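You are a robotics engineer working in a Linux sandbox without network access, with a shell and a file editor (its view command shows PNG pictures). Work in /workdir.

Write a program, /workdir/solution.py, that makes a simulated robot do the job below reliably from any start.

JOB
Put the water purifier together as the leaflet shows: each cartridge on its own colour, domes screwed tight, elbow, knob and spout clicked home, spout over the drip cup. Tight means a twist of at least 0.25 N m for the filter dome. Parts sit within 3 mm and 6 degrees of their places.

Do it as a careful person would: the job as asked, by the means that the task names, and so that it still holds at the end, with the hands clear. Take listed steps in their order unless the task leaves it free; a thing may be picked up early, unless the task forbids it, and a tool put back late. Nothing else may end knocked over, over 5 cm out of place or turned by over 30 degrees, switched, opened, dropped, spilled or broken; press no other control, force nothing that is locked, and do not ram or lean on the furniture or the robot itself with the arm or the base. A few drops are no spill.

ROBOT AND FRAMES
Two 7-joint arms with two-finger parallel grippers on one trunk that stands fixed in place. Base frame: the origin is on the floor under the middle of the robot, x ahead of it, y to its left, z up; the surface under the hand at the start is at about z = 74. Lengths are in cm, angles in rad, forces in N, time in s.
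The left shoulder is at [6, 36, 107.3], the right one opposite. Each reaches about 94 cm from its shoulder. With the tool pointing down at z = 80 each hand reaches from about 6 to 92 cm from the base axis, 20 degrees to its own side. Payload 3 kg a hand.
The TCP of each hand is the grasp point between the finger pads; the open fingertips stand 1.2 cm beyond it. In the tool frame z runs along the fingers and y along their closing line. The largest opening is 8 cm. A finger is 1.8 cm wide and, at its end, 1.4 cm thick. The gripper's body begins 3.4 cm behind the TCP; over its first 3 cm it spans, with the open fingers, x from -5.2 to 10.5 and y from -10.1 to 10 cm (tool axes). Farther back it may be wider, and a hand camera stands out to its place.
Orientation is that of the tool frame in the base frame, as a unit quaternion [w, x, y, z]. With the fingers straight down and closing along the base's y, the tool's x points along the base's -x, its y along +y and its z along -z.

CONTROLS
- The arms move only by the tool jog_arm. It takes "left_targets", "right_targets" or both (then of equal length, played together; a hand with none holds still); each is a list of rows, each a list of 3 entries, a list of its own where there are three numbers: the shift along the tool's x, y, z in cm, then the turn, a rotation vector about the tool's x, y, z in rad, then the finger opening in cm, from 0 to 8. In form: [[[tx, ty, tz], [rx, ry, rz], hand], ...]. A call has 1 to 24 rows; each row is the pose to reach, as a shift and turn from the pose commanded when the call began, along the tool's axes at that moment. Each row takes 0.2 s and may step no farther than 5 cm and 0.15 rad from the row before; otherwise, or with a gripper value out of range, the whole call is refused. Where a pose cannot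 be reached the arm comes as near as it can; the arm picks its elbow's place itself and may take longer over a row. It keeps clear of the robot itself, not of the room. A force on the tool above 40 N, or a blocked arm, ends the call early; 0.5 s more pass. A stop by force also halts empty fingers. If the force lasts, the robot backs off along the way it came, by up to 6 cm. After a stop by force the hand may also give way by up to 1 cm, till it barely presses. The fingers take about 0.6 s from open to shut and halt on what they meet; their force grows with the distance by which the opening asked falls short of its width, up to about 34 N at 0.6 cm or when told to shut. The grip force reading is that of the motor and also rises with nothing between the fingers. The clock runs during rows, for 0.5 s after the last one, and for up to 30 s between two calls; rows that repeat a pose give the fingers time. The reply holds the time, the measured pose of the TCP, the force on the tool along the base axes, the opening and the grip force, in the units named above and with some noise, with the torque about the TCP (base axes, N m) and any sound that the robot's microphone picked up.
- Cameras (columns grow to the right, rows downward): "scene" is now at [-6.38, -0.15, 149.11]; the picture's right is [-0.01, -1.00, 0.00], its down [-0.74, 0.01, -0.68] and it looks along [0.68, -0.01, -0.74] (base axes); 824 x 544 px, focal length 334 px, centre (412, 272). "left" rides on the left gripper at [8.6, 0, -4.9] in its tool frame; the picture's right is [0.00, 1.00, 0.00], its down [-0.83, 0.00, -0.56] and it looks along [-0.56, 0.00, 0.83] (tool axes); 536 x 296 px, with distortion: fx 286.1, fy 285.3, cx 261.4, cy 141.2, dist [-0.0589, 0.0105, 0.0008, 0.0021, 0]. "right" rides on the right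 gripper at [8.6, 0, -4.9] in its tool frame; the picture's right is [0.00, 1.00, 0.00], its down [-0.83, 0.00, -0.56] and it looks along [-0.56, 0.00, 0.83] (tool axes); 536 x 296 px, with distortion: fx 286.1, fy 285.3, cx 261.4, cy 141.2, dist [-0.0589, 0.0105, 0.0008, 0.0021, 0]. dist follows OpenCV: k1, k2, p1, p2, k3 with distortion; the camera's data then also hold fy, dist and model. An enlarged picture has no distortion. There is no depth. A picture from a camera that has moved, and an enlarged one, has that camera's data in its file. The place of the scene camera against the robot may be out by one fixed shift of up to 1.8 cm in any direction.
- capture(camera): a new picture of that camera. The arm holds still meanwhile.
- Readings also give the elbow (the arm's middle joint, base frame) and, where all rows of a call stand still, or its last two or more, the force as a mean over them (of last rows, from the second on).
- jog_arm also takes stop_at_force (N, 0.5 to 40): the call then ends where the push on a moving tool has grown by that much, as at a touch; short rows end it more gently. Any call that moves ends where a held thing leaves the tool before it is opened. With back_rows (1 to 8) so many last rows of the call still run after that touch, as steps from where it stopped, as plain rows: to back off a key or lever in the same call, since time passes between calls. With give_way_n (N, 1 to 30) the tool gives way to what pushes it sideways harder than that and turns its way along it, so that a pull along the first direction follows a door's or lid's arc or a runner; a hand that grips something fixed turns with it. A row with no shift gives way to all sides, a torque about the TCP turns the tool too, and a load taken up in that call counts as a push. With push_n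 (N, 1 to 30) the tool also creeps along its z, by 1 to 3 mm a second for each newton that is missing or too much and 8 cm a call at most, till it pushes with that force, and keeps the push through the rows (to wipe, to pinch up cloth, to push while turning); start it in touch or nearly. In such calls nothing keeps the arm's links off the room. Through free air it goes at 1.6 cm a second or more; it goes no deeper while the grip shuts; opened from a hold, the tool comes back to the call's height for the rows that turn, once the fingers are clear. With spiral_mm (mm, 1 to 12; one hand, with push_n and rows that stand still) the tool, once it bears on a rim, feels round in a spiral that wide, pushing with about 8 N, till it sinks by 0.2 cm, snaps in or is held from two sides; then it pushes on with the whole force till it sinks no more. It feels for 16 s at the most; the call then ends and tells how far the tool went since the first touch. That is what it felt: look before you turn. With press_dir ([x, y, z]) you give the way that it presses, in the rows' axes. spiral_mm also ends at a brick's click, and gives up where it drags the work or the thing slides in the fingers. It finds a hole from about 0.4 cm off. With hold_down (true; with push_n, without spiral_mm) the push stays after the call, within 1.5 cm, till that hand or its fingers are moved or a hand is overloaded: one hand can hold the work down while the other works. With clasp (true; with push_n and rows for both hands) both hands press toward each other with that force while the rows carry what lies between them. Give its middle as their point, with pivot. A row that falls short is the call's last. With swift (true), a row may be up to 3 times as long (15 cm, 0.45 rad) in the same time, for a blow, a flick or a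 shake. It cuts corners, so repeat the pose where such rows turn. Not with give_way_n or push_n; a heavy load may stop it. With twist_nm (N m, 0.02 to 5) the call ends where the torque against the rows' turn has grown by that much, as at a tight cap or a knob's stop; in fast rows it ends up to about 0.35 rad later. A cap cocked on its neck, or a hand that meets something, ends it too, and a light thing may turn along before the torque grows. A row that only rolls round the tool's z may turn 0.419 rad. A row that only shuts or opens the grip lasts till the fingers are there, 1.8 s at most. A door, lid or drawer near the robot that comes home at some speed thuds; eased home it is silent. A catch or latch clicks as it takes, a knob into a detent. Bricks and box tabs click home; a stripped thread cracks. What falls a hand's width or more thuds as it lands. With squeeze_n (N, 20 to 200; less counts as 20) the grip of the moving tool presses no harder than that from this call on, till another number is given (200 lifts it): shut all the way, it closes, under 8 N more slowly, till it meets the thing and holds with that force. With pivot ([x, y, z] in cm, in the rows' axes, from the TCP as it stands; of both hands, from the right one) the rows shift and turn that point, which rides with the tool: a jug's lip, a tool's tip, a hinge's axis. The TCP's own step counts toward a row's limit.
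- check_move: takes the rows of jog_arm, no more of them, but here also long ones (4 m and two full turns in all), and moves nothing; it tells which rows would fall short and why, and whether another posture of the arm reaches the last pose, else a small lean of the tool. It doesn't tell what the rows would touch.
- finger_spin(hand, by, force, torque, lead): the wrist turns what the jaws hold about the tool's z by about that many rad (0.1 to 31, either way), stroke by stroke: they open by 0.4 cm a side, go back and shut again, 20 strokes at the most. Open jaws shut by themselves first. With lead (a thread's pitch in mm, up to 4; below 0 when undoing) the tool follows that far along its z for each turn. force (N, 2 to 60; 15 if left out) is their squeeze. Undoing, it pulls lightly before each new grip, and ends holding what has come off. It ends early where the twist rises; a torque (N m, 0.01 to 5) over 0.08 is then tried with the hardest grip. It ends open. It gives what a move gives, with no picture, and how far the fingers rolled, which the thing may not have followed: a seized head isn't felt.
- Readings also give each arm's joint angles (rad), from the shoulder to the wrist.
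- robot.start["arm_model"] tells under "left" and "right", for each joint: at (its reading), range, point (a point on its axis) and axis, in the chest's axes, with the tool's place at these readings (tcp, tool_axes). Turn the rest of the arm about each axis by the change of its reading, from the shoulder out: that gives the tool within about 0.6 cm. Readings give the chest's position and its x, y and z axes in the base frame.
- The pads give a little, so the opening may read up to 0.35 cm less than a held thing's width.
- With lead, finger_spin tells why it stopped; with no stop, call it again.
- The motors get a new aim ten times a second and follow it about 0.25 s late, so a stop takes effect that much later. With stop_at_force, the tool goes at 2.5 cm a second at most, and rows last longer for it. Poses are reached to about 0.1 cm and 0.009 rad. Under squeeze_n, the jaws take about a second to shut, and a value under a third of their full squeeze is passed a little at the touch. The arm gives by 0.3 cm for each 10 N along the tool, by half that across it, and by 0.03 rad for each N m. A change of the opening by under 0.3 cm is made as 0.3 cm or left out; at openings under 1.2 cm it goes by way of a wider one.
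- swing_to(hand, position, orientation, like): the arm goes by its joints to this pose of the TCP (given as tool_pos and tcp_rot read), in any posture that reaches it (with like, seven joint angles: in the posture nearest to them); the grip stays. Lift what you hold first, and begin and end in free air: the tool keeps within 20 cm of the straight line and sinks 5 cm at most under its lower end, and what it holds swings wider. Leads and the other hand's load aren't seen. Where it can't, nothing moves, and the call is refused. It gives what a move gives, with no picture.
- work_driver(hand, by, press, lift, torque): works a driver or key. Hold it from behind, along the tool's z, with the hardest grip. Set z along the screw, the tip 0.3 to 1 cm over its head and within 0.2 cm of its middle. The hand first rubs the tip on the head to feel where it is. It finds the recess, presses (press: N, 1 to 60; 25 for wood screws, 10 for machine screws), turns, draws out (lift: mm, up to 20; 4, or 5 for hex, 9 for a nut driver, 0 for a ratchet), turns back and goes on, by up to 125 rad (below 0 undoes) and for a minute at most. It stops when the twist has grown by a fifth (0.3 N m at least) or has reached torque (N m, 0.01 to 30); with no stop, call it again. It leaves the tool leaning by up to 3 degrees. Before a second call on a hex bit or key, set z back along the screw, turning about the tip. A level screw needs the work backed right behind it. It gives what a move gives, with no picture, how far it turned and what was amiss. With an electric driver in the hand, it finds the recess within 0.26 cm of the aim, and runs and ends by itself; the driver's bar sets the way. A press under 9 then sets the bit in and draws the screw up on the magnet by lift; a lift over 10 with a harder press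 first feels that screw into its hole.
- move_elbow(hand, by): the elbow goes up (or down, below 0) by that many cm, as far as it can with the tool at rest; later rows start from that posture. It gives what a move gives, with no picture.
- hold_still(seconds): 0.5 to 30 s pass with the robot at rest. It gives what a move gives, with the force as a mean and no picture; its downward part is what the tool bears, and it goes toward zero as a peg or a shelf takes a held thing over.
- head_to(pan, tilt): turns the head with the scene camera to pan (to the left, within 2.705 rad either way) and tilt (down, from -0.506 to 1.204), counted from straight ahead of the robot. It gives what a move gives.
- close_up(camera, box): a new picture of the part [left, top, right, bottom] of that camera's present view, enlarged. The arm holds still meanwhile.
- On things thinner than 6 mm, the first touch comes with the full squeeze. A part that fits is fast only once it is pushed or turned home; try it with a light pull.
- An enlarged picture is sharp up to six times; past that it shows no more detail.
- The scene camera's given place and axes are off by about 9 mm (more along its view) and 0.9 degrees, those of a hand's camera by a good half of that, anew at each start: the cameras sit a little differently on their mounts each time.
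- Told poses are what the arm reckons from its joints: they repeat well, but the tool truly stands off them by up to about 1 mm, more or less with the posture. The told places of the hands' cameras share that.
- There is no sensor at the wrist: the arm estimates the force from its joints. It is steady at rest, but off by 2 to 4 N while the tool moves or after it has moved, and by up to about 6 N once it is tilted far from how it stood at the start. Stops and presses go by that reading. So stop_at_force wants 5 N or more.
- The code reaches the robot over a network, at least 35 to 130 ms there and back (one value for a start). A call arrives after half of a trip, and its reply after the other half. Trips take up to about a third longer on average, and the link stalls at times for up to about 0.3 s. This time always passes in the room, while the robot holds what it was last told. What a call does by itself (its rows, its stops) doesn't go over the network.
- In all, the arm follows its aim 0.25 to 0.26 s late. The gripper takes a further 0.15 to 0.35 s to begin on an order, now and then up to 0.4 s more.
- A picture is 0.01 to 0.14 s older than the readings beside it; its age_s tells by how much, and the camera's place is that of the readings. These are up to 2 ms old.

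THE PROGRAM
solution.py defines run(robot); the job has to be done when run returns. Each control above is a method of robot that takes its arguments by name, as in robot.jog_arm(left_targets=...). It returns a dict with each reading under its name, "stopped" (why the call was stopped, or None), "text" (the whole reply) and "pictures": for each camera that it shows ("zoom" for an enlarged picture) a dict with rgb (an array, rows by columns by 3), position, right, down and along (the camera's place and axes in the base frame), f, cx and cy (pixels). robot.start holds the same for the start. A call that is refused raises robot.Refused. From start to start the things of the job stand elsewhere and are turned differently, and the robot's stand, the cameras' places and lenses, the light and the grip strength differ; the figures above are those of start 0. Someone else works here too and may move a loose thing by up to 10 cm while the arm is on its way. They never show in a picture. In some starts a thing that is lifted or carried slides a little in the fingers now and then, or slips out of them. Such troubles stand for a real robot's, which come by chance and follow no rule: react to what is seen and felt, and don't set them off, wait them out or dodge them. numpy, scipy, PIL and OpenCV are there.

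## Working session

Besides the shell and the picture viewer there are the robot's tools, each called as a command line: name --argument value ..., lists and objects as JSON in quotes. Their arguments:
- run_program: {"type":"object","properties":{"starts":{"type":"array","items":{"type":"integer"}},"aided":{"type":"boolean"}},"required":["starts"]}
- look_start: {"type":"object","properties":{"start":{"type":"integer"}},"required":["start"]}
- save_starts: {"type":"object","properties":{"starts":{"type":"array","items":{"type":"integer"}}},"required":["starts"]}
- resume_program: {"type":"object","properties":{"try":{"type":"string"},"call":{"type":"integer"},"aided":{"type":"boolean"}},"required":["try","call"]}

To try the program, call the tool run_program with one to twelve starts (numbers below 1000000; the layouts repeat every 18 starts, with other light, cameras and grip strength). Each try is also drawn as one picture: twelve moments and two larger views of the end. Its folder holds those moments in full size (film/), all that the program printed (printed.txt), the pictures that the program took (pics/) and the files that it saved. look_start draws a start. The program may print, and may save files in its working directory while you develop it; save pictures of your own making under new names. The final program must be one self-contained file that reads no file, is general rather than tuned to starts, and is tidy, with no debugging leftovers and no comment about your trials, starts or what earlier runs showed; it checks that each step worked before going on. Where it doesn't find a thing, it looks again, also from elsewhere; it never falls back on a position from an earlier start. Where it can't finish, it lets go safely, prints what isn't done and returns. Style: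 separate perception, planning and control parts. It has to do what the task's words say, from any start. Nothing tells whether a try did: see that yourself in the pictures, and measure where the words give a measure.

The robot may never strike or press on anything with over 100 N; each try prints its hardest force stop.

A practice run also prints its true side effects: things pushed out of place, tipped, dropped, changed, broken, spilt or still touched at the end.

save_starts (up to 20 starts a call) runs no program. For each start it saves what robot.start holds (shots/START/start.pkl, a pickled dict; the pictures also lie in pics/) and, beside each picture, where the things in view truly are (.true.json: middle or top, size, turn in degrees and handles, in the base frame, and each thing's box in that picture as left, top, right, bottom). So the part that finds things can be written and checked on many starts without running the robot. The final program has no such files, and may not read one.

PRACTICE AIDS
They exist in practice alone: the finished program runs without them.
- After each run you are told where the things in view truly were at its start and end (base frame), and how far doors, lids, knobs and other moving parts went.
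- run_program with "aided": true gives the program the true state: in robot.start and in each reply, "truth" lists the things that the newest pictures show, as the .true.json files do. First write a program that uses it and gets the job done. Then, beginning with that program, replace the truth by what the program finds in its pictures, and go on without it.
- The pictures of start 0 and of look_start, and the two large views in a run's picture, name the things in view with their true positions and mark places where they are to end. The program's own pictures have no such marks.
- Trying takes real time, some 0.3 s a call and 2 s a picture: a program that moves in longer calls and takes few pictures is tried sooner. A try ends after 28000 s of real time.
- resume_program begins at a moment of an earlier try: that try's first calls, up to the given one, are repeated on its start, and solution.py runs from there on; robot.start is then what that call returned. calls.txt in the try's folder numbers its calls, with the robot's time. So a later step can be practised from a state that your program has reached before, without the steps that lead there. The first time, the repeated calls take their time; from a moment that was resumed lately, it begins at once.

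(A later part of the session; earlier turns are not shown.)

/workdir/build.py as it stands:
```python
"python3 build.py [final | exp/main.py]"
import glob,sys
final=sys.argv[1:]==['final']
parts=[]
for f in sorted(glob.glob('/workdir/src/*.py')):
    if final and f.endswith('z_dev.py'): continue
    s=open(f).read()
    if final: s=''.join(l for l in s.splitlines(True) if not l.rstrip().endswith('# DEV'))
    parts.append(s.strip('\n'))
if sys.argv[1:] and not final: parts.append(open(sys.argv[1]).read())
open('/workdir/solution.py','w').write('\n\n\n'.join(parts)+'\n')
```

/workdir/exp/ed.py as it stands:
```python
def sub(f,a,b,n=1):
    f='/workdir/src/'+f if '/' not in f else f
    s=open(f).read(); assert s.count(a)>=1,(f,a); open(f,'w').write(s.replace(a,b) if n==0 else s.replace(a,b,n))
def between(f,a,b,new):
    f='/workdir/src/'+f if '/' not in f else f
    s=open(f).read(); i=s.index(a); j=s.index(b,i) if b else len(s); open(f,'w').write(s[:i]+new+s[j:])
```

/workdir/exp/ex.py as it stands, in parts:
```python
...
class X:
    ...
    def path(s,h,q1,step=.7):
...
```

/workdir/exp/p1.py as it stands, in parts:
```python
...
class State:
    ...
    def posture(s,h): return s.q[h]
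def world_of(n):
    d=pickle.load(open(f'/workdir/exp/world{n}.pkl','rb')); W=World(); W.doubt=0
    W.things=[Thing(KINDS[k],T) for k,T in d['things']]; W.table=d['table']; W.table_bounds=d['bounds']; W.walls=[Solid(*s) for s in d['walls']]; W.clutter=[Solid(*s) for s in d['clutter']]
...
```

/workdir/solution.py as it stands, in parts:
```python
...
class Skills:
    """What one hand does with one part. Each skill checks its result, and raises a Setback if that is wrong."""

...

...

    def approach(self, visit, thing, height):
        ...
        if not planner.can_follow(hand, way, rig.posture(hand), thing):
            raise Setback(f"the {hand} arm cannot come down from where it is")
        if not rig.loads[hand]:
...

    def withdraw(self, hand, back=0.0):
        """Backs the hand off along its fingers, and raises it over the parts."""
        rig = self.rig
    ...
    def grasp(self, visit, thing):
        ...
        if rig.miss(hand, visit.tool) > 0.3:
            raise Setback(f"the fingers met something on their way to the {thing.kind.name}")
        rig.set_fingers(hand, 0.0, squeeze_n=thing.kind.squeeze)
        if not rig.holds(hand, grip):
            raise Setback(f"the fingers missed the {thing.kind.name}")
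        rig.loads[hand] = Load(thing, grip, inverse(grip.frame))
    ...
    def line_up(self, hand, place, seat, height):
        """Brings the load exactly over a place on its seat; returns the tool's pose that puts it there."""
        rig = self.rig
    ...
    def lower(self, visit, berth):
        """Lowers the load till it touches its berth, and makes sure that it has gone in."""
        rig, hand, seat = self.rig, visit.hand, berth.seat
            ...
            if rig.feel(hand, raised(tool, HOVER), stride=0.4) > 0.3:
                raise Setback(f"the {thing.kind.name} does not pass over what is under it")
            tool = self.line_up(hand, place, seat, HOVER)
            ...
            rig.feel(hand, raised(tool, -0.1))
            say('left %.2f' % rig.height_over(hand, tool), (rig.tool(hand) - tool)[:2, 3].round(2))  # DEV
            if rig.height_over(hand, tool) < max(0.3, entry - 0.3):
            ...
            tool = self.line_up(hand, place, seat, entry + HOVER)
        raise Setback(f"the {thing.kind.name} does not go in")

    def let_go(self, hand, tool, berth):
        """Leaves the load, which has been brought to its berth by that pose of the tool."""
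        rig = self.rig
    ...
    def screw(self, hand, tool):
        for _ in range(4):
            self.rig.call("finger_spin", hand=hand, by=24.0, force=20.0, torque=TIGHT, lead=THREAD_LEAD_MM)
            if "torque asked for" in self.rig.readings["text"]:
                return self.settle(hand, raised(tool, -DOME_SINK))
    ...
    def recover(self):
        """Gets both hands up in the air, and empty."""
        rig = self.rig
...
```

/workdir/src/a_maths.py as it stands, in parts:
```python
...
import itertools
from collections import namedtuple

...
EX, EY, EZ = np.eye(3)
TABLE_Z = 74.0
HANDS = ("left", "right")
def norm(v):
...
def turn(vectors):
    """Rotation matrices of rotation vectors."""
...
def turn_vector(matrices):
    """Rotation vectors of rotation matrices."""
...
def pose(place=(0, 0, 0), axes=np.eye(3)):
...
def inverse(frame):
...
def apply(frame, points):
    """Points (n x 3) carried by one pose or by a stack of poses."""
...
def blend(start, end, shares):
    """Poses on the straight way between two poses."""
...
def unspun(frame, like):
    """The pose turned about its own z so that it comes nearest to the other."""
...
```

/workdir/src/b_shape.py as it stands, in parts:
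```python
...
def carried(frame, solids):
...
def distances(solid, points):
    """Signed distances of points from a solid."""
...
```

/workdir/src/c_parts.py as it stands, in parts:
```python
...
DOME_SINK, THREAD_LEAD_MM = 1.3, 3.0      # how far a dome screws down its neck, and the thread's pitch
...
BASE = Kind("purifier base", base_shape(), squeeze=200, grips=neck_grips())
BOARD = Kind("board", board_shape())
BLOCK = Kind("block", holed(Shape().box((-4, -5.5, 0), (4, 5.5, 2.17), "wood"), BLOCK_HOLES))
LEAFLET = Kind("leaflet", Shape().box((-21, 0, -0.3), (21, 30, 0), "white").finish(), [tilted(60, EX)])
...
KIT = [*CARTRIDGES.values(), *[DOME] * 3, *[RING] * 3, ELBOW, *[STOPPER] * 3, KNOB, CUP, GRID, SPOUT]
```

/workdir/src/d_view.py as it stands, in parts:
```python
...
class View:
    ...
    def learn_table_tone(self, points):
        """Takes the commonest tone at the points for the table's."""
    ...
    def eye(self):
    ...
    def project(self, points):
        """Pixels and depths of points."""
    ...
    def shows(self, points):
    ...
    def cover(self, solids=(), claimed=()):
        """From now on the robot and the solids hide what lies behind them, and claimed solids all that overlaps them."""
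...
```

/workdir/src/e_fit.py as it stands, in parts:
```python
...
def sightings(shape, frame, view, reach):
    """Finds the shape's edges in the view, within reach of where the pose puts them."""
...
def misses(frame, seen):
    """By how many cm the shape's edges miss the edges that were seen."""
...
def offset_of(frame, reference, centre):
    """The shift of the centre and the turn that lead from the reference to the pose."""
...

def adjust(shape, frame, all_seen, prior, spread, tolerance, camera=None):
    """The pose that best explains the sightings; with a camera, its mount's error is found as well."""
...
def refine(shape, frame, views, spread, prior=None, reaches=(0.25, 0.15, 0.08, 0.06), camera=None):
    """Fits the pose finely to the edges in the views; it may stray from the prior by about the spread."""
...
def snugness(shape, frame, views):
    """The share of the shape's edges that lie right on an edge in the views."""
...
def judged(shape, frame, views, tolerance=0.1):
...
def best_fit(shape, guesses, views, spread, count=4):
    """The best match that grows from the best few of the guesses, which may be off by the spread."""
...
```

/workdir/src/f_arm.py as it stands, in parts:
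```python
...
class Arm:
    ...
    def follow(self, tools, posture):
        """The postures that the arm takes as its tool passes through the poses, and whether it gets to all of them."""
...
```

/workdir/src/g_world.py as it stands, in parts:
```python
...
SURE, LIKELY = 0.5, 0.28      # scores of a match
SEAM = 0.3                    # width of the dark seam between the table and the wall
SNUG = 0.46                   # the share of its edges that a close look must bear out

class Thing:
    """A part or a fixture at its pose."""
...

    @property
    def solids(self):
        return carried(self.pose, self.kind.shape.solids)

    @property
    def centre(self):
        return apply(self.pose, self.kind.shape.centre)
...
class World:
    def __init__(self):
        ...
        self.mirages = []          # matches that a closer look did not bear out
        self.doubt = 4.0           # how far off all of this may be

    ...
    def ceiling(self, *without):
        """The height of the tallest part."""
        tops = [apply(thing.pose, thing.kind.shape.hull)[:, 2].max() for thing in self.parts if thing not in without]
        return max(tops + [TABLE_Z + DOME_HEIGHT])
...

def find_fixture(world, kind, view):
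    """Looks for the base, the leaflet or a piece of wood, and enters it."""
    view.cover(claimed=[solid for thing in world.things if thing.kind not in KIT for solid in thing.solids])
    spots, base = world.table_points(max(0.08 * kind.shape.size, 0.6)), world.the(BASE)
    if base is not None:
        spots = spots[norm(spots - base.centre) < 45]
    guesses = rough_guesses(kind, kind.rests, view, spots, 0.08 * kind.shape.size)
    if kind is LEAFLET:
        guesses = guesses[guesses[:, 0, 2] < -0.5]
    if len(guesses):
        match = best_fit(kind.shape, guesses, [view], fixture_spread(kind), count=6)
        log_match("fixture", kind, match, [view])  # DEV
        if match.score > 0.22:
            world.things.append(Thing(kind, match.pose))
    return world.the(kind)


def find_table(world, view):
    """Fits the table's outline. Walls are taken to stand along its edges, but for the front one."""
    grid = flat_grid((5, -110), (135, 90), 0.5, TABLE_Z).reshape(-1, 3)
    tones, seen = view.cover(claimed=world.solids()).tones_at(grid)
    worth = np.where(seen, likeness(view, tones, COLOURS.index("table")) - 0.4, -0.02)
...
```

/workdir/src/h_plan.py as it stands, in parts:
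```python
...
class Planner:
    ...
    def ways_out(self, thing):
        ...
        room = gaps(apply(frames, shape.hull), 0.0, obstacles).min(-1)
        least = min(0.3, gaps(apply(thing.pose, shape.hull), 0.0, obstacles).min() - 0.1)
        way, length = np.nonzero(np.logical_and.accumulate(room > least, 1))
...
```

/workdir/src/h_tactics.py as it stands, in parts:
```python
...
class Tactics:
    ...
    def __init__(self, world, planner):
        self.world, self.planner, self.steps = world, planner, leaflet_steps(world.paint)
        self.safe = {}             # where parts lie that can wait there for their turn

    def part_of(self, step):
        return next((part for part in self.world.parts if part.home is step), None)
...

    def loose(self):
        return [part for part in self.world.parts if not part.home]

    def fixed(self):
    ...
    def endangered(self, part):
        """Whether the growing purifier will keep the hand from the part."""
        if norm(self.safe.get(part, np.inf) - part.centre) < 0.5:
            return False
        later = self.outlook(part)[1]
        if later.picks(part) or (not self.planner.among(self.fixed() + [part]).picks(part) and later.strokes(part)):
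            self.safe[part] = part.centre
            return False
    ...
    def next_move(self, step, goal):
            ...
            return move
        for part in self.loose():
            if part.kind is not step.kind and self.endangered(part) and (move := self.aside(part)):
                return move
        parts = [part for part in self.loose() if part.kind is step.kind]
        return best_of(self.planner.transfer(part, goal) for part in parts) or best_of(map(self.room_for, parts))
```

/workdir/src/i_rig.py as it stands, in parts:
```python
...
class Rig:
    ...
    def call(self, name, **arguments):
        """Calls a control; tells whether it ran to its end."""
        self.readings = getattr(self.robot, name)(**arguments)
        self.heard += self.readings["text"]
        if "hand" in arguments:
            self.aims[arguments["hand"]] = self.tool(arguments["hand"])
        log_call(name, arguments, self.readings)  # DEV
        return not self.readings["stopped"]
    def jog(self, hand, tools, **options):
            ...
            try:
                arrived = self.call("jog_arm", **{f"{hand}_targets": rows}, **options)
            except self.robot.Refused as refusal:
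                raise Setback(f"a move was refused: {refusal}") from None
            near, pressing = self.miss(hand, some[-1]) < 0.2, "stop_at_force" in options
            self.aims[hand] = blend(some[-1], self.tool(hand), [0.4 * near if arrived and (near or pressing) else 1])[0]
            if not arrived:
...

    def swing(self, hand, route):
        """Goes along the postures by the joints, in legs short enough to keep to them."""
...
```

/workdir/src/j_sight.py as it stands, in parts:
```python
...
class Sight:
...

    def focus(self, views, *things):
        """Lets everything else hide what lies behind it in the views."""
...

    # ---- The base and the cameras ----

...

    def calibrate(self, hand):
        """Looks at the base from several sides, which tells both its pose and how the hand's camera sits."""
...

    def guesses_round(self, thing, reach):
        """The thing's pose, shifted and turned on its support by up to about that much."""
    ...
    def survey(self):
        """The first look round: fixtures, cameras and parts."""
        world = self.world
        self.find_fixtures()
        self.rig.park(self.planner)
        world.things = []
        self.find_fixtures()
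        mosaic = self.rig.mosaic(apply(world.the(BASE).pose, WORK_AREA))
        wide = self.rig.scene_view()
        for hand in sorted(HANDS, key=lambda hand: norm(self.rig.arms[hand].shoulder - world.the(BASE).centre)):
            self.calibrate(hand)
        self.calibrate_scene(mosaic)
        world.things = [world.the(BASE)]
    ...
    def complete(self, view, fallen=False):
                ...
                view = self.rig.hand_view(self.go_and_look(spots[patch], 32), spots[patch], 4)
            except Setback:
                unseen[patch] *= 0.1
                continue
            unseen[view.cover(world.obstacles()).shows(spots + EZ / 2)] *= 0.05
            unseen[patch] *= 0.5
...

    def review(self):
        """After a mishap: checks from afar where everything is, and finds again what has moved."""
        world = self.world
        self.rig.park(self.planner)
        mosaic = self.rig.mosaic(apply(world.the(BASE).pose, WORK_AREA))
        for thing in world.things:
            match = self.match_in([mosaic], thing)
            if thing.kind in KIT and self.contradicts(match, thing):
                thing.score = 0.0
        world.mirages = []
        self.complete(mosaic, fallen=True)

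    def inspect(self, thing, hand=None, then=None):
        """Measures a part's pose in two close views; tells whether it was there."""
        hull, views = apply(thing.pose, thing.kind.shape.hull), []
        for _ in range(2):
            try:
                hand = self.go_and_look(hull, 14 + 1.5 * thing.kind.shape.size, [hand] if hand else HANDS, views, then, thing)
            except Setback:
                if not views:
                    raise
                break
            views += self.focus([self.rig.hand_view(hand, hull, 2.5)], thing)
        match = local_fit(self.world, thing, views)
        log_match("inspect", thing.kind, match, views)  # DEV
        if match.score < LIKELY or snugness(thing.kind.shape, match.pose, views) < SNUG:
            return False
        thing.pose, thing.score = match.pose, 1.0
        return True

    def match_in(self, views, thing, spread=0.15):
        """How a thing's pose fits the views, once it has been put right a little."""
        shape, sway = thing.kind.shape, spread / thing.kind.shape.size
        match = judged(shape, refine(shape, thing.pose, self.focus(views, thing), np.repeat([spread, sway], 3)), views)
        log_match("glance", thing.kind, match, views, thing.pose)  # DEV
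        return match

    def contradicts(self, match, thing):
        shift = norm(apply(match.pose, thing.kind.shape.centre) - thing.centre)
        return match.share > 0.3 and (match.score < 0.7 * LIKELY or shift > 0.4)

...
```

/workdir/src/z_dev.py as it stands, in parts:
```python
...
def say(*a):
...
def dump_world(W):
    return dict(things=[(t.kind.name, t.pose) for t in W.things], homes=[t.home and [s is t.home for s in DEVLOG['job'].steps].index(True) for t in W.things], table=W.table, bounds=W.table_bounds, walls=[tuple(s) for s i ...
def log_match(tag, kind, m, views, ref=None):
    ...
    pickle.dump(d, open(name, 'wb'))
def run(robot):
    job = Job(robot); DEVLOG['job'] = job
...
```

```bash
cd /workdir && cat > /tmp/e1.py <<'E'
import sys; sys.path.insert(0,'/workdir/exp')
from ed import *
# ---- rig
sub('i_rig.py','''        self.readings = getattr(self.robot, name)(**arguments)
''','''        try:
            self.readings = getattr(self.robot, name)(**arguments)
        except self.robot.Refused as refusal:
            raise Setback(f"{name} was refused: {refusal}") from None
''')
sub('i_rig.py','''            try:
                arrived = self.call("jog_arm", **{f"{hand}_targets": rows}, **options)
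            except self.robot.Refused as refusal:
                raise Setback(f"a move was refused: {refusal}") from None
''','''            arrived = self.call("jog_arm", **{f"{hand}_targets": rows}, **options)
''')
sub('i_rig.py','''            except self.robot.Refused as refusal:
                if leg == 1:
                    raise Setback(f"a swing was refused: {refusal}") from None
''','''            except Setback:
                if leg == 1:
                    raise
''')
sub('i_rig.py','''    def swing(self, hand, route):''','''    def rub(self, hand, tool, force, **options):
        """Leads the tool to a pose while it bears down with that force."""
        self.lead(hand, [tool], 0.4, push_n=force, press_dir=(-self.aims[hand][2, :3]).tolist(), **options)

    def swing(self, hand, route):''')
# ---- fit
sub('e_fit.py','''def adjust(shape''','''def misplacement(shape, frame, place):
    """The shift and the turn by which a pose is off a place, leaving out turns that do not matter."""
    return offset_of(unspun(frame, place) if shape.fold > 1 else frame, place, shape.centre)


def adjust(shape''')
E
python3 /tmp/e1.py
cat > src/k_skills.py <<'E'
# ======================================================================================
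# Control: picking, placing and fastening
# ======================================================================================

HOVER = 1.0                      # height over a seat at which a part is lined up with it
FIRM_PUSHES = (26.0, 33.0)       # N
TIGHT = 0.4                      # N m; a dome counts as tight from 0.25 on


class Skills:
    """What one hand does with one part. Each skill checks its result, and raises a Setback if that is wrong."""

    def __init__(self, rig, world, planner, sight):
        self.rig, self.world, self.planner, self.sight = rig, world, planner, sight
        self.last_visit = None

    # ---- Coming and going ----

    def approach(self, visit, thing, height, target):
        """Takes the hand through the air and, if its target is still there, down till it is that high over a visit."""
        rig, planner, hand = self.rig, self.planner, visit.hand
        self.last_visit, way = visit, planner.way_down(hand, visit)
        entry = rig.arms[hand].follow(paced(way[::-1], 3.0), visit.posture)[0][-1]
        rig.travel(planner, hand, entry, lambda posture: planner.can_follow(hand, way, posture, thing))
        if not planner.can_follow(hand, way, rig.posture(hand), thing):
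            raise Setback(f"the {hand} arm cannot come down from where it is")
        if target:
            self.sight.confirm(hand, target)
        if not rig.loads[hand]:
            rig.openings[hand] = visit.grip.opening
        rig.move(hand, [*way[:2], raised(way[2], height)], CAREFUL)

    def withdraw(self, hand, back=0.0):
        """Backs the hand off along its fingers, and raises it over the parts."""
        rig = self.rig
        start = backed(rig.aims[hand], back)
        above, entry = self.planner.aloft(start, self.planner.swept_balls(hand))
        rig.move(hand, [start, raised(start, min(1.5, above[2, 3] - start[2, 3]))], 0.6)
        rig.move(hand, [above, entry], 2.5)
        self.last_visit = None

    # ---- Picking ----

    def grasp(self, visit, thing):
        rig, hand, grip = self.rig, visit.hand, visit.grip
        self.approach(visit, thing, 3.0, thing)
        self.sight.confirm(hand, thing)
        rig.lead(hand, [backed(visit.tool, grip.back), visit.tool], 0.4, stop_at_force=TOUCH)
        if rig.miss(hand, visit.tool) > 0.3:
            raise Setback(f"the fingers met something on their way to the {thing.kind.name}")
        rig.set_fingers(hand, 0.0, squeeze_n=thing.kind.squeeze)
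        if not rig.holds(hand, grip):
            raise Setback(f"the fingers missed the {thing.kind.name}")
        rig.loads[hand] = Load(thing, grip, inverse(visit.tool) @ unspun(visit.part, thing.pose))

    def pick(self, visit, thing):
        self.grasp(visit, thing)
        self.withdraw(visit.hand)
        self.rig.heard = ""
        self.sight.measure_load(visit.hand)
        self.sight.watch(visit.hand)

    # ---- Drawing things over the table ----

    def stroke(self, visit, thing, berth):
        """Sets the shut fingertips on the part and draws it toward the berth; it may lag behind them."""
        rig, hand = self.rig, visit.hand
        self.approach(visit, thing, 1.5, thing)
        if rig.feel(hand, raised(visit.tool, -1.3), 5.0) < -1.15:
            raise Setback(f"the fingertips missed the {thing.kind.name}")
        rig.rub(hand, berth.rest @ inverse(thing.pose) @ rig.aims[hand], 6.0)
        thing.pose = blend(thing.pose, berth.rest, [0.55])[0]
        self.withdraw(hand)

    def haul(self, visit, base, berth):
        """Draws the base over the table by one of its necks."""
        rig, hand = self.rig, visit.hand
        self.grasp(visit, base)
        try:
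            rig.lead(hand, [berth.rest @ inverse(base.pose) @ visit.tool], 0.2, stop_at_force=30.0)
        finally:
            self.let_go(hand, rig.tool(hand), berth)
        self.sight.measure_base(hand, 1.0)

    # ---- Placing ----

    def line_up(self, hand, place, seat, height):
        """Brings the load exactly over a place on its seat; returns the tool's pose that puts it there."""
        rig = self.rig
        self.sight.measure_load(hand)
        if seat:
            self.sight.measure_seat(hand, seat, (seat.pose @ place)[:3, 3])
        load, target = rig.loads[hand], seat.pose @ place if seat else place
        if load.thing.kind.shape.fold > 1:
            target = unspun(target, rig.tool(hand) @ load.frame)
        tool = target @ inverse(load.frame)
        rig.trim(hand, raised(tool, height))
        return tool

    def lower(self, visit, berth):
        """Lowers the load till it touches its berth, and makes sure that it has gone in."""
        rig, hand, seat = self.rig, visit.hand, berth.seat
        thing, entry = rig.loads[hand].thing, min(berth.depth, 1.6)
        place, inside = inverse(seat.pose) @ visit.part if seat else visit.part, max(0.3, entry - 0.3) if seat else 0.8
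        self.approach(visit, thing, berth.depth + HOVER + 0.5, seat)
        tool = self.line_up(hand, place, seat, berth.depth + HOVER)
        if berth.depth > entry:
            if rig.feel(hand, raised(tool, HOVER), stride=0.4) > 0.3:
                raise Setback(f"the {thing.kind.name} does not pass over what is under it")
            tool = self.line_up(hand, place, seat, HOVER)
        for attempt in range(3):
            if rig.feel(hand, raised(tool, -0.1)) >= inside and attempt and seat:
                rig.rub(hand, rig.aims[hand], TOUCH, spiral_mm=4)
                tool = raised(rig.tool(hand), -rig.height_over(hand, tool))
            say('left %.2f' % rig.height_over(hand, tool), (rig.tool(hand) - tool)[:2, 3].round(2))  # DEV
            rig.check_load(hand)
            if rig.height_over(hand, tool) < inside:
                return tool
            rig.move(hand, [raised(tool, entry + HOVER)], 0.6)
            tool = self.line_up(hand, place, seat, entry + HOVER)
        raise Setback(f"the {thing.kind.name} does not go in")

    def deliver(self, hand, berths):
        """Lowers the load into the best of the berths; returns the tool's pose there, and that berth."""
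        visit, berth = self.planner.placing(hand, berths) if berths else (None, None)
        if visit is None:
            raise Setback(f"the {self.rig.loads[hand].thing.kind.name} cannot be put there as it is held")
        return self.lower(visit, berth), berth

    def let_go(self, hand, tool, berth):
        """Leaves the load, which has been brought to its berth by that pose of the tool."""
        rig = self.rig
        (thing, grip, frame), rig.loads[hand] = rig.loads[hand], None
        self.world.move(thing, berth.rest @ inverse(berth.release) @ tool @ frame)
        rig.set_fingers(hand, grip.opening)
        self.withdraw(hand, grip.back)

    def put_down(self, hand):
        """Leaves the load on a free part of the table, or failing that on whatever is under it."""
        rig, planner, thing = self.rig, self.planner, self.rig.loads[hand].thing
        for berths in (planner.berths(thing, [hand], False), planner.berths(thing, [hand], True), planner.makeshifts(hand)):
            try:
                tool, berth = self.deliver(hand, berths)
                break
            except Setback:
                self.withdraw(hand)
        else:
            rig.feel(hand, raised(rig.aims[hand], TABLE_Z - rig.aims[hand][2, 3]), stride=0.5)
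            tool, berth = rig.tool(hand), Berth(np.eye(4), np.eye(4), None, 0.0, 0.0)
        self.let_go(hand, tool, berth)

    # ---- Fastening; each tells whether the load is home ----

    def settle(self, hand, tool):
        return self.rig.height_over(hand, tool) < 0.3

    def push(self, hand, tool):
        for force, gap in zip(FIRM_PUSHES, (0.08, 0.2)):
            if self.rig.height_over(hand, tool) > gap:
                self.rig.press(hand, tool, force)
        return self.settle(hand, tool)

    def click(self, hand, tool):
        for force in FIRM_PUSHES:
            if "snap" not in self.rig.heard:
                self.rig.press(hand, tool, force)
        return "snap" in self.rig.heard

    def screw(self, hand, tool):
        """A dome that gets tight too soon sits askew on its thread, and is undone again."""
        rig = self.rig
        for _ in range(3):
            rig.call("finger_spin", hand=hand, by=24.0, force=20.0, torque=TIGHT, lead=THREAD_LEAD_MM)
            if "torque asked for" in rig.readings["text"]:
                if rig.height_over(hand, tool) < -0.4 * DOME_SINK:
                    return True
                break
        rig.call("finger_spin", hand=hand, by=-18.0, force=30.0, lead=-THREAD_LEAD_MM)
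        return False

    # ---- After a setback ----

    def recover(self):
        """Gets both hands up in the air, and empty."""
        rig, hand, back = self.rig, self.rig.busy_hand, 0.0
        if hand is None:
            return
        if self.last_visit:
            self.planner.failed.append(self.last_visit.tool)
            back = self.last_visit.grip.back * (rig.miss(hand, self.last_visit.tool) < 3)
        if load := rig.loads[hand]:
            rig.set_fingers(hand, 0.0)
            width, load.thing.score = rig.width(hand), 0.0
            rig.loads[hand] = load._replace(grip=load.grip._replace(width=width)) if width > 0.2 else None
            if not rig.loads[hand]:
                self.world.things.remove(load.thing)
        if not rig.loads[hand] and rig.openings[hand] < 1:
            rig.set_fingers(hand, min(rig.width(hand) + 1.3, 8.0))
        self.withdraw(hand, 0.0 if rig.loads[hand] else back)
        if rig.loads[hand]:
            self.put_down(hand)
E
cat > src/l_job.py <<'E'
# ======================================================================================
# The job: the leaflet's steps, one after the other
# ======================================================================================

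PATIENCE = 7               # setbacks that one step may suffer
MOST_MOVES = 24            # moves that one step may take


class Job:
    def __init__(self, robot):
        self.rig, self.world = Rig(robot), World()
        DEVLOG['world'], DEVLOG['job'] = self.world, self  # DEV
        self.planner = Planner(self.world, self.rig)
        self.sight = Sight(self.rig, self.world, self.planner)
        self.skills = Skills(self.rig, self.world, self.planner, self.sight)
        self.tactics = None
        self.balky = None          # a part that stands in its seat, but has to be set in afresh

    def measured_move(self, step, goal):
        """The next move, planned after a close look at the part that it concerns."""
        measured = [self.world.the(BASE)]
        while True:
            move = self.tactics.next_move(step, goal)
            things = [move.thing] if move else self.tactics.loose(step.kind)
            thing = next((thing for thing in things if thing not in measured), None)
            if thing is None and move is None:
                raise Setback(f"no {step.kind.name} can be " + ("taken to its place" if things else "seen"))
            if thing is None:
                return move
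            self.sight.refresh(thing, move and move.visit)
            measured.append(thing)

    def advance(self, step):
        """Makes one move toward the step's end."""
        goal, skills = self.tactics.goal_of(step), self.skills
        cost, thing, visit, berth = self.measured_move(step, goal)
        log_plan(step, cost, thing, visit, berth, goal)  # DEV
        if visit.grip is TIPS:
            skills.stroke(visit, thing, berth)
        elif thing.kind is BASE:
            skills.haul(visit, thing, berth)
        elif berth is goal:
            self.fit(step, thing, visit, goal)
        else:
            skills.pick(visit, thing)
            skills.let_go(visit.hand, *skills.deliver(visit.hand, [berth]))

    def fit(self, step, part, visit, goal):
        """Brings the part to its seat unless it is in it already, takes it home, and checks that it sits there."""
        skills, hand = self.skills, visit.hand
        lodged = step.fasten != "settle" and part is not self.balky and self.tactics.lodged(part, goal)
        if lodged:
            skills.grasp(visit, part)
            tool = raised(visit.tool, goal.release[2, 3] - visit.part[2, 3])
        else:
            skills.pick(visit, part)
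            tool, _ = skills.deliver(hand, [goal])
        try:
            part.home = step if getattr(skills, step.fasten)(hand, tool) else None
            self.balky = part if lodged else None
            say('home', bool(part.home), 'left %.2f' % self.rig.height_over(hand, tool))  # DEV
        finally:
            skills.let_go(hand, tool, goal)
        if part.home:
            self.sight.check_seat(part, self.rig.hand_view(hand, part.hull))
        if not part.home:
            raise Setback(f"the {part.kind.name} is not home")

    def look_round(self):
        """Surveys the table; if that fails, again with the head turned aside."""
        pan, tilt = self.rig.readings["head pan, tilt"]
        for aside in (0.0, -0.25, 0.25):
            try:
                if aside:
                    self.rig.call("head_to", pan=pan + aside, tilt=tilt)
                self.sight.survey()
                self.tactics = Tactics(self.world, self.planner)
                snapshot(self, 'world.pkl')  # DEV
                return
            except Setback as setback:
                print(f"Setback: {setback}.")

    def assemble(self):
        """Works through the steps, and ends with a look at the whole. After a setback it takes stock first."""
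        moves, setbacks, reviewed, shaken = Counter(), Counter(), False, False
        while self.tactics.open_steps() or not reviewed:
            step = next(iter(self.tactics.open_steps()), None)
            if setbacks[id(step)] > PATIENCE or moves[id(step)] > MOST_MOVES:
                return
            try:
                if shaken or step is None:
                    self.skills.recover()
                    self.sight.review()
                    reviewed, shaken = True, False
                else:
                    reviewed = False
                    moves[id(step)] += 1
                    self.advance(step)
            except Exception as setback:
                print(f"Setback: {setback}.")
                log_setback(setback)  # DEV
                setbacks[id(step)] += 1
                shaken = True

    def leave(self):
        """Lets go of everything, takes the hands clear, and tells what is not done."""
        for action in (self.skills.recover, lambda: self.rig.park(self.planner)):
            try:
                action()
            except Setback as setback:
                print(f"Setback: {setback}.")
        if self.tactics is None:
            print("Nothing is done: the purifier's base could not be measured.")
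        elif self.tactics.open_steps():
            print("Not fitted:", ", ".join(step.kind.name for step in self.tactics.open_steps()) + ".")
        else:
            print("The purifier is put together.")


def run(robot):
    job = Job(robot)
    try:
        job.look_round()
        if job.tactics:
            job.assemble()
    finally:
        job.leave()
        log_end(job)  # DEV
E
cat > /tmp/e2.py <<'E'
import sys; sys.path.insert(0,'/workdir/exp')
from ed import *
sub('a_maths.py','from collections import namedtuple','from collections import Counter, namedtuple')
sub('g_world.py','''    @property
    def centre(self):''','''    @property
    def hull(self):
        return apply(self.pose, self.kind.shape.hull)

    @property
    def centre(self):''')
for f in ('g_world.py','h_plan.py','j_sight.py'):
    sub(f,'apply(thing.pose, thing.kind.shape.hull)','thing.hull',0)
sub('h_plan.py','apply(thing.pose, shape.hull)','thing.hull')
# ---- tactics
sub('h_tactics.py','''        self.safe = {}             # where parts lie that can wait there for their turn
''','''        self.safe = {}             # where parts lie that can wait there for their turn
        self.stuck = {}            # during which step there was no way to put a part aside
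''')
sub('h_tactics.py','''    def loose(self):
        return [part for part in self.world.parts if not part.home]
''','''    def loose(self, *kinds):
        return [part for part in self.world.all_of(*kinds or KIT) if not part.home]

    def astray(self, part):
        """Whether a loose part lies on the base."""
        return distances(self.world.the(BASE).solids[0], np.array([*part.centre[:2], TABLE_Z + 1])) < 0

    def lodged(self, part, goal):
        """Whether a loose part stands in its seat, so that it only has to be taken home."""
        offset = misplacement(part.kind.shape, part.pose, goal.release)
        return norm(offset[:2]) < 0.4 and offset[2] < 0.6 and norm(offset[3:]) < 0.09
''')
sub('h_tactics.py','''        if norm(self.safe.get(part, np.inf) - part.centre) < 0.5:
            return False
''','''        if norm(self.safe.get(part, np.inf) - part.centre) < 0.5:
            return False
        if self.astray(part):
            return True
''')
between('h_tactics.py','''        for part in self.loose():
            if part.kind is not step.kind and self.endangered''',None,'''        for part in self.loose():
            if part.kind is not step.kind and self.stuck.get(part) is not step and self.endangered(part):
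                if move := self.aside(part):
                    return move
                self.stuck[part] = step
        for astray in (True, False):
            parts = [part for part in self.loose(step.kind) if self.astray(part) == astray]
            if move := best_of(self.planner.transfer(part, goal) for part in parts) or best_of(map(self.room_for, parts)):
                return move
        return None
''')
# ---- sight
between('j_sight.py','    def focus(self','    # ---- The base and','''    def focus(self, views, thing):
        """Lets everything but the thing hide what lies behind it in the views."""
        held = [solid for hand, load in self.rig.loads.items() if load
                for solid in carried(self.rig.tool(hand) @ load.frame, load.thing.kind.shape.solids)]
        return [view.cover(self.world.obstacles(thing, *self.planner.held_things()), held) for view in views]

    def close_views(self, thing, visit=None):
        """Views of a part from two sides, taken on the way to a visit if one is planned."""
        hands, then, views = [visit.hand] if visit else HANDS, visit and visit.posture, []
        for _ in range(2):
            try:
                hands = [self.go_and_look(thing.hull, 14 + 1.5 * thing.kind.shape.size, hands, views, then, thing)]
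            except Setback:
                if not views:
                    raise
                break
            views += self.focus([self.rig.hand_view(hands[0], thing.hull, 2.5)], thing)
        return views

''')
between('j_sight.py','    def calibrate(self, hand)','    def guesses_round','''    def measure_base(self, hand, doubt, calibrating=False):
        """Measures the base from several sides. While calibrating, that also tells how the hand's camera sits."""
        world, camera = self.world, self.rig.cameras[hand] if calibrating else None
        base, views, close_ups, seen = world.the(BASE), [], [], []
        spread = ON_THE_TABLE * (3.0 if doubt else 0.04)
        for distance in (30, 22, 22, 24, 26, 28):
            view = self.rig.hand_view(self.go_and_look(apply(base.pose, BASE_MARKS), distance, [hand], views, apart=1.0))
            if view.table_tone is None:
                view.cover(claimed=world.solids()).learn_table_tone(world.table_points(0.7, 3))
            views += self.focus([view], base)
            match = best_fit(BASE.shape, self.guesses_round(base, max(doubt, 0.5)), [view], (0.3, 0.3, 0.3, 0.008, 0.008, 0.015), 3)
            log_match("calibrate", BASE, match, [view])  # DEV
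            marks = apply(match.pose, BASE_MARKS)
            marks = marks[view.shows(marks)]
            if match.score < LIKELY or not len(marks):
                continue
            for mark in marks[np.argsort(view.project(marks)[0][:, 0])][np.unique([0, len(marks) // 2, len(marks) - 1])]:
                close_ups += self.focus([self.rig.hand_view(hand, mark[None], 4.5)], base)
                near = refine(BASE.shape, match.pose, close_ups[-1:], (0.1, 0.1, 0.1, 0.002, 0.002, 0.004), reaches=(0.12, 0.08))
                seen.append(sightings(BASE.shape, near, close_ups[-1], 0.06))
            prior, doubt = pose((*base.pose[:2, 3], TABLE_Z), turn(turn_vector(base.pose[:3, :3])[2] * EZ)), 1.0
            world.move(base, adjust(BASE.shape, base.pose, seen, prior, spread, 1.0, camera))
            if len(close_ups) >= (11 if calibrating else 5):
                world.move(base, refine(BASE.shape, base.pose, close_ups, spread, prior, (0.12, 0.08, 0.06), camera))
                log_match("calibrated", BASE, judged(BASE.shape, base.pose, close_ups), close_ups)  # DEV
                if camera: say("mount", offset_of(camera.mount_error, np.eye(4), np.zeros(3)).round(3), "rms", [round(float(np.median(np.abs(misses(base.pose, s)))), 3) for s in seen])  # DEV
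                world.doubt = 0.0
                return
        raise Setback(f"the {hand} camera does not show the base well")

    def hands_by_nearness(self, thing):
        return sorted(HANDS, key=lambda hand: norm(self.rig.arms[hand].shoulder - thing.centre))

''')
sub('j_sight.py','''        for hand in sorted(HANDS, key=lambda hand: norm(self.rig.arms[hand].shoulder - world.the(BASE).centre)):
            self.calibrate(hand)
''','''        for hand in self.hands_by_nearness(world.the(BASE)):
            self.measure_base(hand, 1.5 * world.doubt, calibrating=True)
''')
sub('j_sight.py','''        world = self.world
        self.find_fixtures()
        self.rig.park(self.planner)
''','''        world = self.world
        world.things, world.doubt = [], FIRST_DOUBT
        try:
            self.find_fixtures()
        finally:
            self.rig.park(self.planner)
''')
sub('g_world.py','self.doubt = 4.0           #','self.doubt = FIRST_DOUBT   #')
sub('g_world.py','''SNUG = 0.46 ''','''FIRST_DOUBT = 4.0             # how far off things may be before the cameras are calibrated
SNUG = 0.46 ''')
between('j_sight.py','    def review(self)',None,'''    def review(self):
        """Checks from afar where everything is, and finds again what has moved."""
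        world = self.world
        self.rig.park(self.planner)
        mosaic = self.rig.mosaic(apply(world.the(BASE).pose, WORK_AREA))
        for kind in (BASE, BOARD, BLOCK):
            fixture = world.the(kind)
            if fixture is None or fixture.score < SURE or self.contradicts(mosaic, fixture):
                find_fixture(world, kind, mosaic)
                if kind is BASE:
                    self.measure_base(self.hands_by_nearness(fixture)[0], 1.0)
                    fixture.score = 1.0
        for part in world.parts:
            if part.home:
                self.check_seat(part, mosaic)
            elif self.contradicts(mosaic, part):
                part.score = 0.0
        world.mirages = []
        self.complete(mosaic, fallen=True)

    def inspect(self, thing, visit=None):
        """Measures a part's pose in two close views; tells whether it was there."""
        views = self.close_views(thing, visit)
        match = local_fit(self.world, thing, views)
        log_match("inspect", thing.kind, match, views)  # DEV
        if match.score < LIKELY or snugness(thing.kind.shape, match.pose, views) < SNUG:
            return False
        thing.pose, thing.score = match.pose, 1.0
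        return True

    def refresh(self, thing, visit):
        """Measures a part on the way to a visit, and any other that seems to have moved."""
        thing.score = 0.0
        self.inspect(thing, visit)
        self.watch(self.rig.busy_hand)
        for part in self.world.parts:
            if part.score < SURE and (part is thing or not self.inspect(part)):
                raise Setback(f"the {part.kind.name} is not where it was")

    def watch(self, hand):
        """Takes a wide look, and comes to doubt the loose parts that it should show and does not."""
        view, held = self.rig.hand_view(hand), self.planner.held_things()
        for part in self.world.parts:
            if not part.home and part not in held and norm(part.centre - view.eye) < 50:
                match = judged(part.kind.shape, part.pose, self.focus([view], part), 0.25)
                if match.share > 0.6 and match.score < .25: say('watch', DEVLOG['n'], part.kind.name, '%.2f' % match.score)  # DEV
                if match.share > 0.6 and match.score < 0.4 * LIKELY:
                    part.score = 0.0

    # ---- Checks ----

    def match_in(self, views, thing, spread=0.15):
        """How a thing's pose fits the views, once it has been put right a little."""
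        shape, sway = thing.kind.shape, spread / thing.kind.shape.size
        match = judged(shape, refine(shape, thing.pose, self.focus(views, thing), np.repeat([spread, sway], 3)), views)
        log_match("glance", thing.kind, match, views, thing.pose)  # DEV
        return match

    def contradicts(self, view, thing, tolerance=0.4):
        """Whether the view shows the thing's place, and the thing is not there."""
        shape, match = thing.kind.shape, self.match_in([view], thing)
        absent = match.score < 0.7 * LIKELY and snugness(shape, match.pose, [view]) < 0.6
        return match.share > 0.3 and (absent or norm(apply(match.pose, shape.centre) - thing.centre) > tolerance)

    def confirm(self, hand, thing):
        """Makes sure that a thing is still where it was measured."""
        if self.contradicts(self.rig.hand_view(hand, thing.hull), thing):
            thing.score = 0.0
            raise Setback(f"the {thing.kind.name} has moved")

    def check_seat(self, part, view):
        """Makes sure that a fitted part sits at its place; if a closer look shows otherwise, it counts as loose again."""
        if part.score >= SURE and not self.contradicts(view, part, 0.25):
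            return
        shape, views = part.kind.shape, self.close_views(part)
        there, best = judged(shape, part.pose, views, 0.15), local_fit(self.world, part, views)
        offset = misplacement(shape, best.pose, part.pose) / (1 if part.home.fasten == "settle" else 2)
        log_match("check", part.kind, best, views, part.pose); say('there %.2f' % there.score)  # DEV
        astray = best.score > max(LIKELY, there.score) and (norm(offset[:3]) > 0.3 or norm(offset[3:]) > np.radians(6))
        if there.share > 0.4 and (astray or there.score < 0.4 * LIKELY):
            part.home, part.pose, part.score = None, best.pose, 0.0
        else:
            part.score = 1.0

    def measure_load(self, hand):
        """Measures how the part sits in the fingers."""
        load, tool = self.rig.loads[hand], self.rig.tool(hand)
        shape = load.thing.kind.shape
        view = self.rig.hand_view(hand, apply(tool @ load.frame, shape.hull))
        view.told = inverse(tool) @ view.told
        match = held_fit(shape, load.frame, view)
        log_match("in hand", load.thing.kind, match, [view], load.frame)  # DEV
        if match.score > 0.6 * LIKELY:
            self.rig.loads[hand] = load._replace(frame=match.pose)

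    def measure_seat(self, hand, seat, around):
        """Measures a seat's pose round a point, as the hand sees it past its load."""
        shape, spread = seat.kind.shape, (0.1, 0.1, 0.002, 0, 0, 0.002)
        views = self.focus([self.rig.hand_view(hand, around + flat_grid((-3, -3), (3, 3), 3).reshape(-1, 3), 3)], seat)
        fits = [refine(shape, seat.pose, views, spread)]
        if snugness(shape, fits[0], views) < 0.7:
            fits += [refine(shape, pose(shift) @ seat.pose, views, spread) for shift in 0.35 * np.array([EX, EY, -EX, -EY])]
        frame = max(fits, key=lambda frame: snugness(shape, frame, views) + 0.08 * (frame is fits[0]))
        log_match("seat", seat.kind, judged(shape, frame, views), views, seat.pose)  # DEV
        if snugness(shape, frame, views) > 0.6:
            self.world.move(seat, frame)
''')
between('g_world.py','def find_fixture(','def find_table','''def find_fixture(world, kind, view):
    """Looks for the base, the leaflet or a piece of wood, and enters it or its new pose."""
    view.cover(claimed=[solid for thing in world.things if thing.kind not in KIT + [kind] for solid in thing.solids])
    spots, base = world.table_points(max(0.08 * kind.shape.size, 0.6)), world.the(BASE)
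    if base is not None:
        spots = spots[norm(spots - base.centre) < (15 if kind is BASE else 45)]
    guesses = rough_guesses(kind, kind.rests, view, spots, 0.08 * kind.shape.size)
    if kind is LEAFLET:
        guesses = guesses[guesses[:, 0, 2] < -0.5]
    if len(guesses):
        match = best_fit(kind.shape, guesses, [view], fixture_spread(kind), count=6)
        log_match("fixture", kind, match, [view])  # DEV
        if match.score > 0.22 and world.the(kind):
            world.move(world.the(kind), match.pose)
            world.the(kind).score = 1.0
        elif match.score > 0.22:
            world.things.append(Thing(kind, match.pose))
    return world.the(kind)


''')
# ---- dev
sub('z_dev.py',"DEVLOG['job'].steps","DEVLOG['job'].tactics.steps")
between('z_dev.py','def run(robot)',None,'''def log_plan(step, cost, thing, visit, berth, goal):
    say('PLAN', step.kind.name, '|', thing.kind.name, '%.1f' % cost, visit.hand, 'grip', ([g is visit.grip for g in thing.kind.grips] + [True]).index(True), 'lean %.0f' % np.degrees(np.arccos(np.clip(-visit.tool[2, 2], -1, 1))),
        'STROKE' if visit.grip is TIPS else '', 'goal' if berth is goal else (berth.rest[:3, 3].round(1).tolist(), berth.seat and berth.seat.kind.name), 'clock', DEVLOG['job'].rig.readings['clock'])
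def log_setback(e):
    import traceback; say('SETBACK', e if isinstance(e, Setback) else traceback.format_exc())
def log_end(job):
    snapshot(job, 'end.pkl')
    import resource; r = resource.getrusage(resource.RUSAGE_SELF); print('%.0f s, cpu %.0f, %d MB' % (time.time() - DEVLOG['t0'], r.ru_utime, r.ru_maxrss / 1024), 'pics', DEVLOG['n'])
''')
E
cat /tmp/pall.txt; pgrep -f p1.py
```

```text
1754
1796
1797
1798
1799
```

```bash
cd /workdir && python3 /tmp/e2.py && python3 build.py && python3 -c "
import solution" && python3 -m pyflakes solution.py 2>&1 | head; python3 - <<'E'
import pickle
s=pickle.load(open('/workdir/shots/0/start.pkl','rb')); print([k for k in s]); print(s['head pan, tilt'])
E
sleep 200; cat /tmp/pall.txt
```

```text
python3.13: No module named pyflakes
['stopped', 'text', 'clock', 'left_tool_pos', 'left_tcp_rot', 'left_ft_force', 'left_moment', 'left_width', 'left_gripper_force', 'left_joint angles', 'left_elbow', 'right_tool_pos', 'right_tcp_rot', 'right_ft_force', 'right_moment', 'right_width', 'right_gripper_force', 'right_joint angles', 'right_elbow', 'chest position', 'chest axes', 'head pan, tilt', 'pictures', 'arm_model']
[-0.016, 0.827]
```

```bash
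cd /workdir
while pgrep -f p1.py >/dev/null; do sleep 5; done; cat /tmp/pall.txt
```

```text
0 25s 25 moves opper:[ dome]13r0Tr2 knob:[ grid]33r12T~65r25
1 20s 27 moves  dome:26~24r15Tr30Tr0
2 26s 25 moves 
3 34s 25 moves  ring:[elbow]18l5Tl0
4 30s 29 moves  dome:[p cup]34r11T~34~24r15Tr45Tr0
5 28s 24 moves 
6 17s 21 moves 
7 35s 25 moves  ring:[elbow]18r4Tr0
8 172s 27 moves  ring:[opper]14r0T[ base]HAUL3.0l0 ridge:[ dome]23r19T[p cup]~25r21
9 31s 26 moves  ring:[elbow]19r26Tr0 opper:[ dome]37r30T~24~15r2
10 35s 26 moves 
11 21s 24 moves  ring:[ dome]13r19T[ dome]r28Tr0
12 34s 27 moves opper:[ dome]23r0Tr19 knob:[p cup]14r0Tr26Tr12
13 29s 25 moves 
14 52s 28 moves 
15 24s 27 moves  dome:[p cup]34r11T~65~34~24~15r33Tr0 elbow:[spout]17l34Hl0Tl25Hl0
16 36s 26 moves elbow:25~25l1Tl52Hl0
17 39s 28 moves 
```

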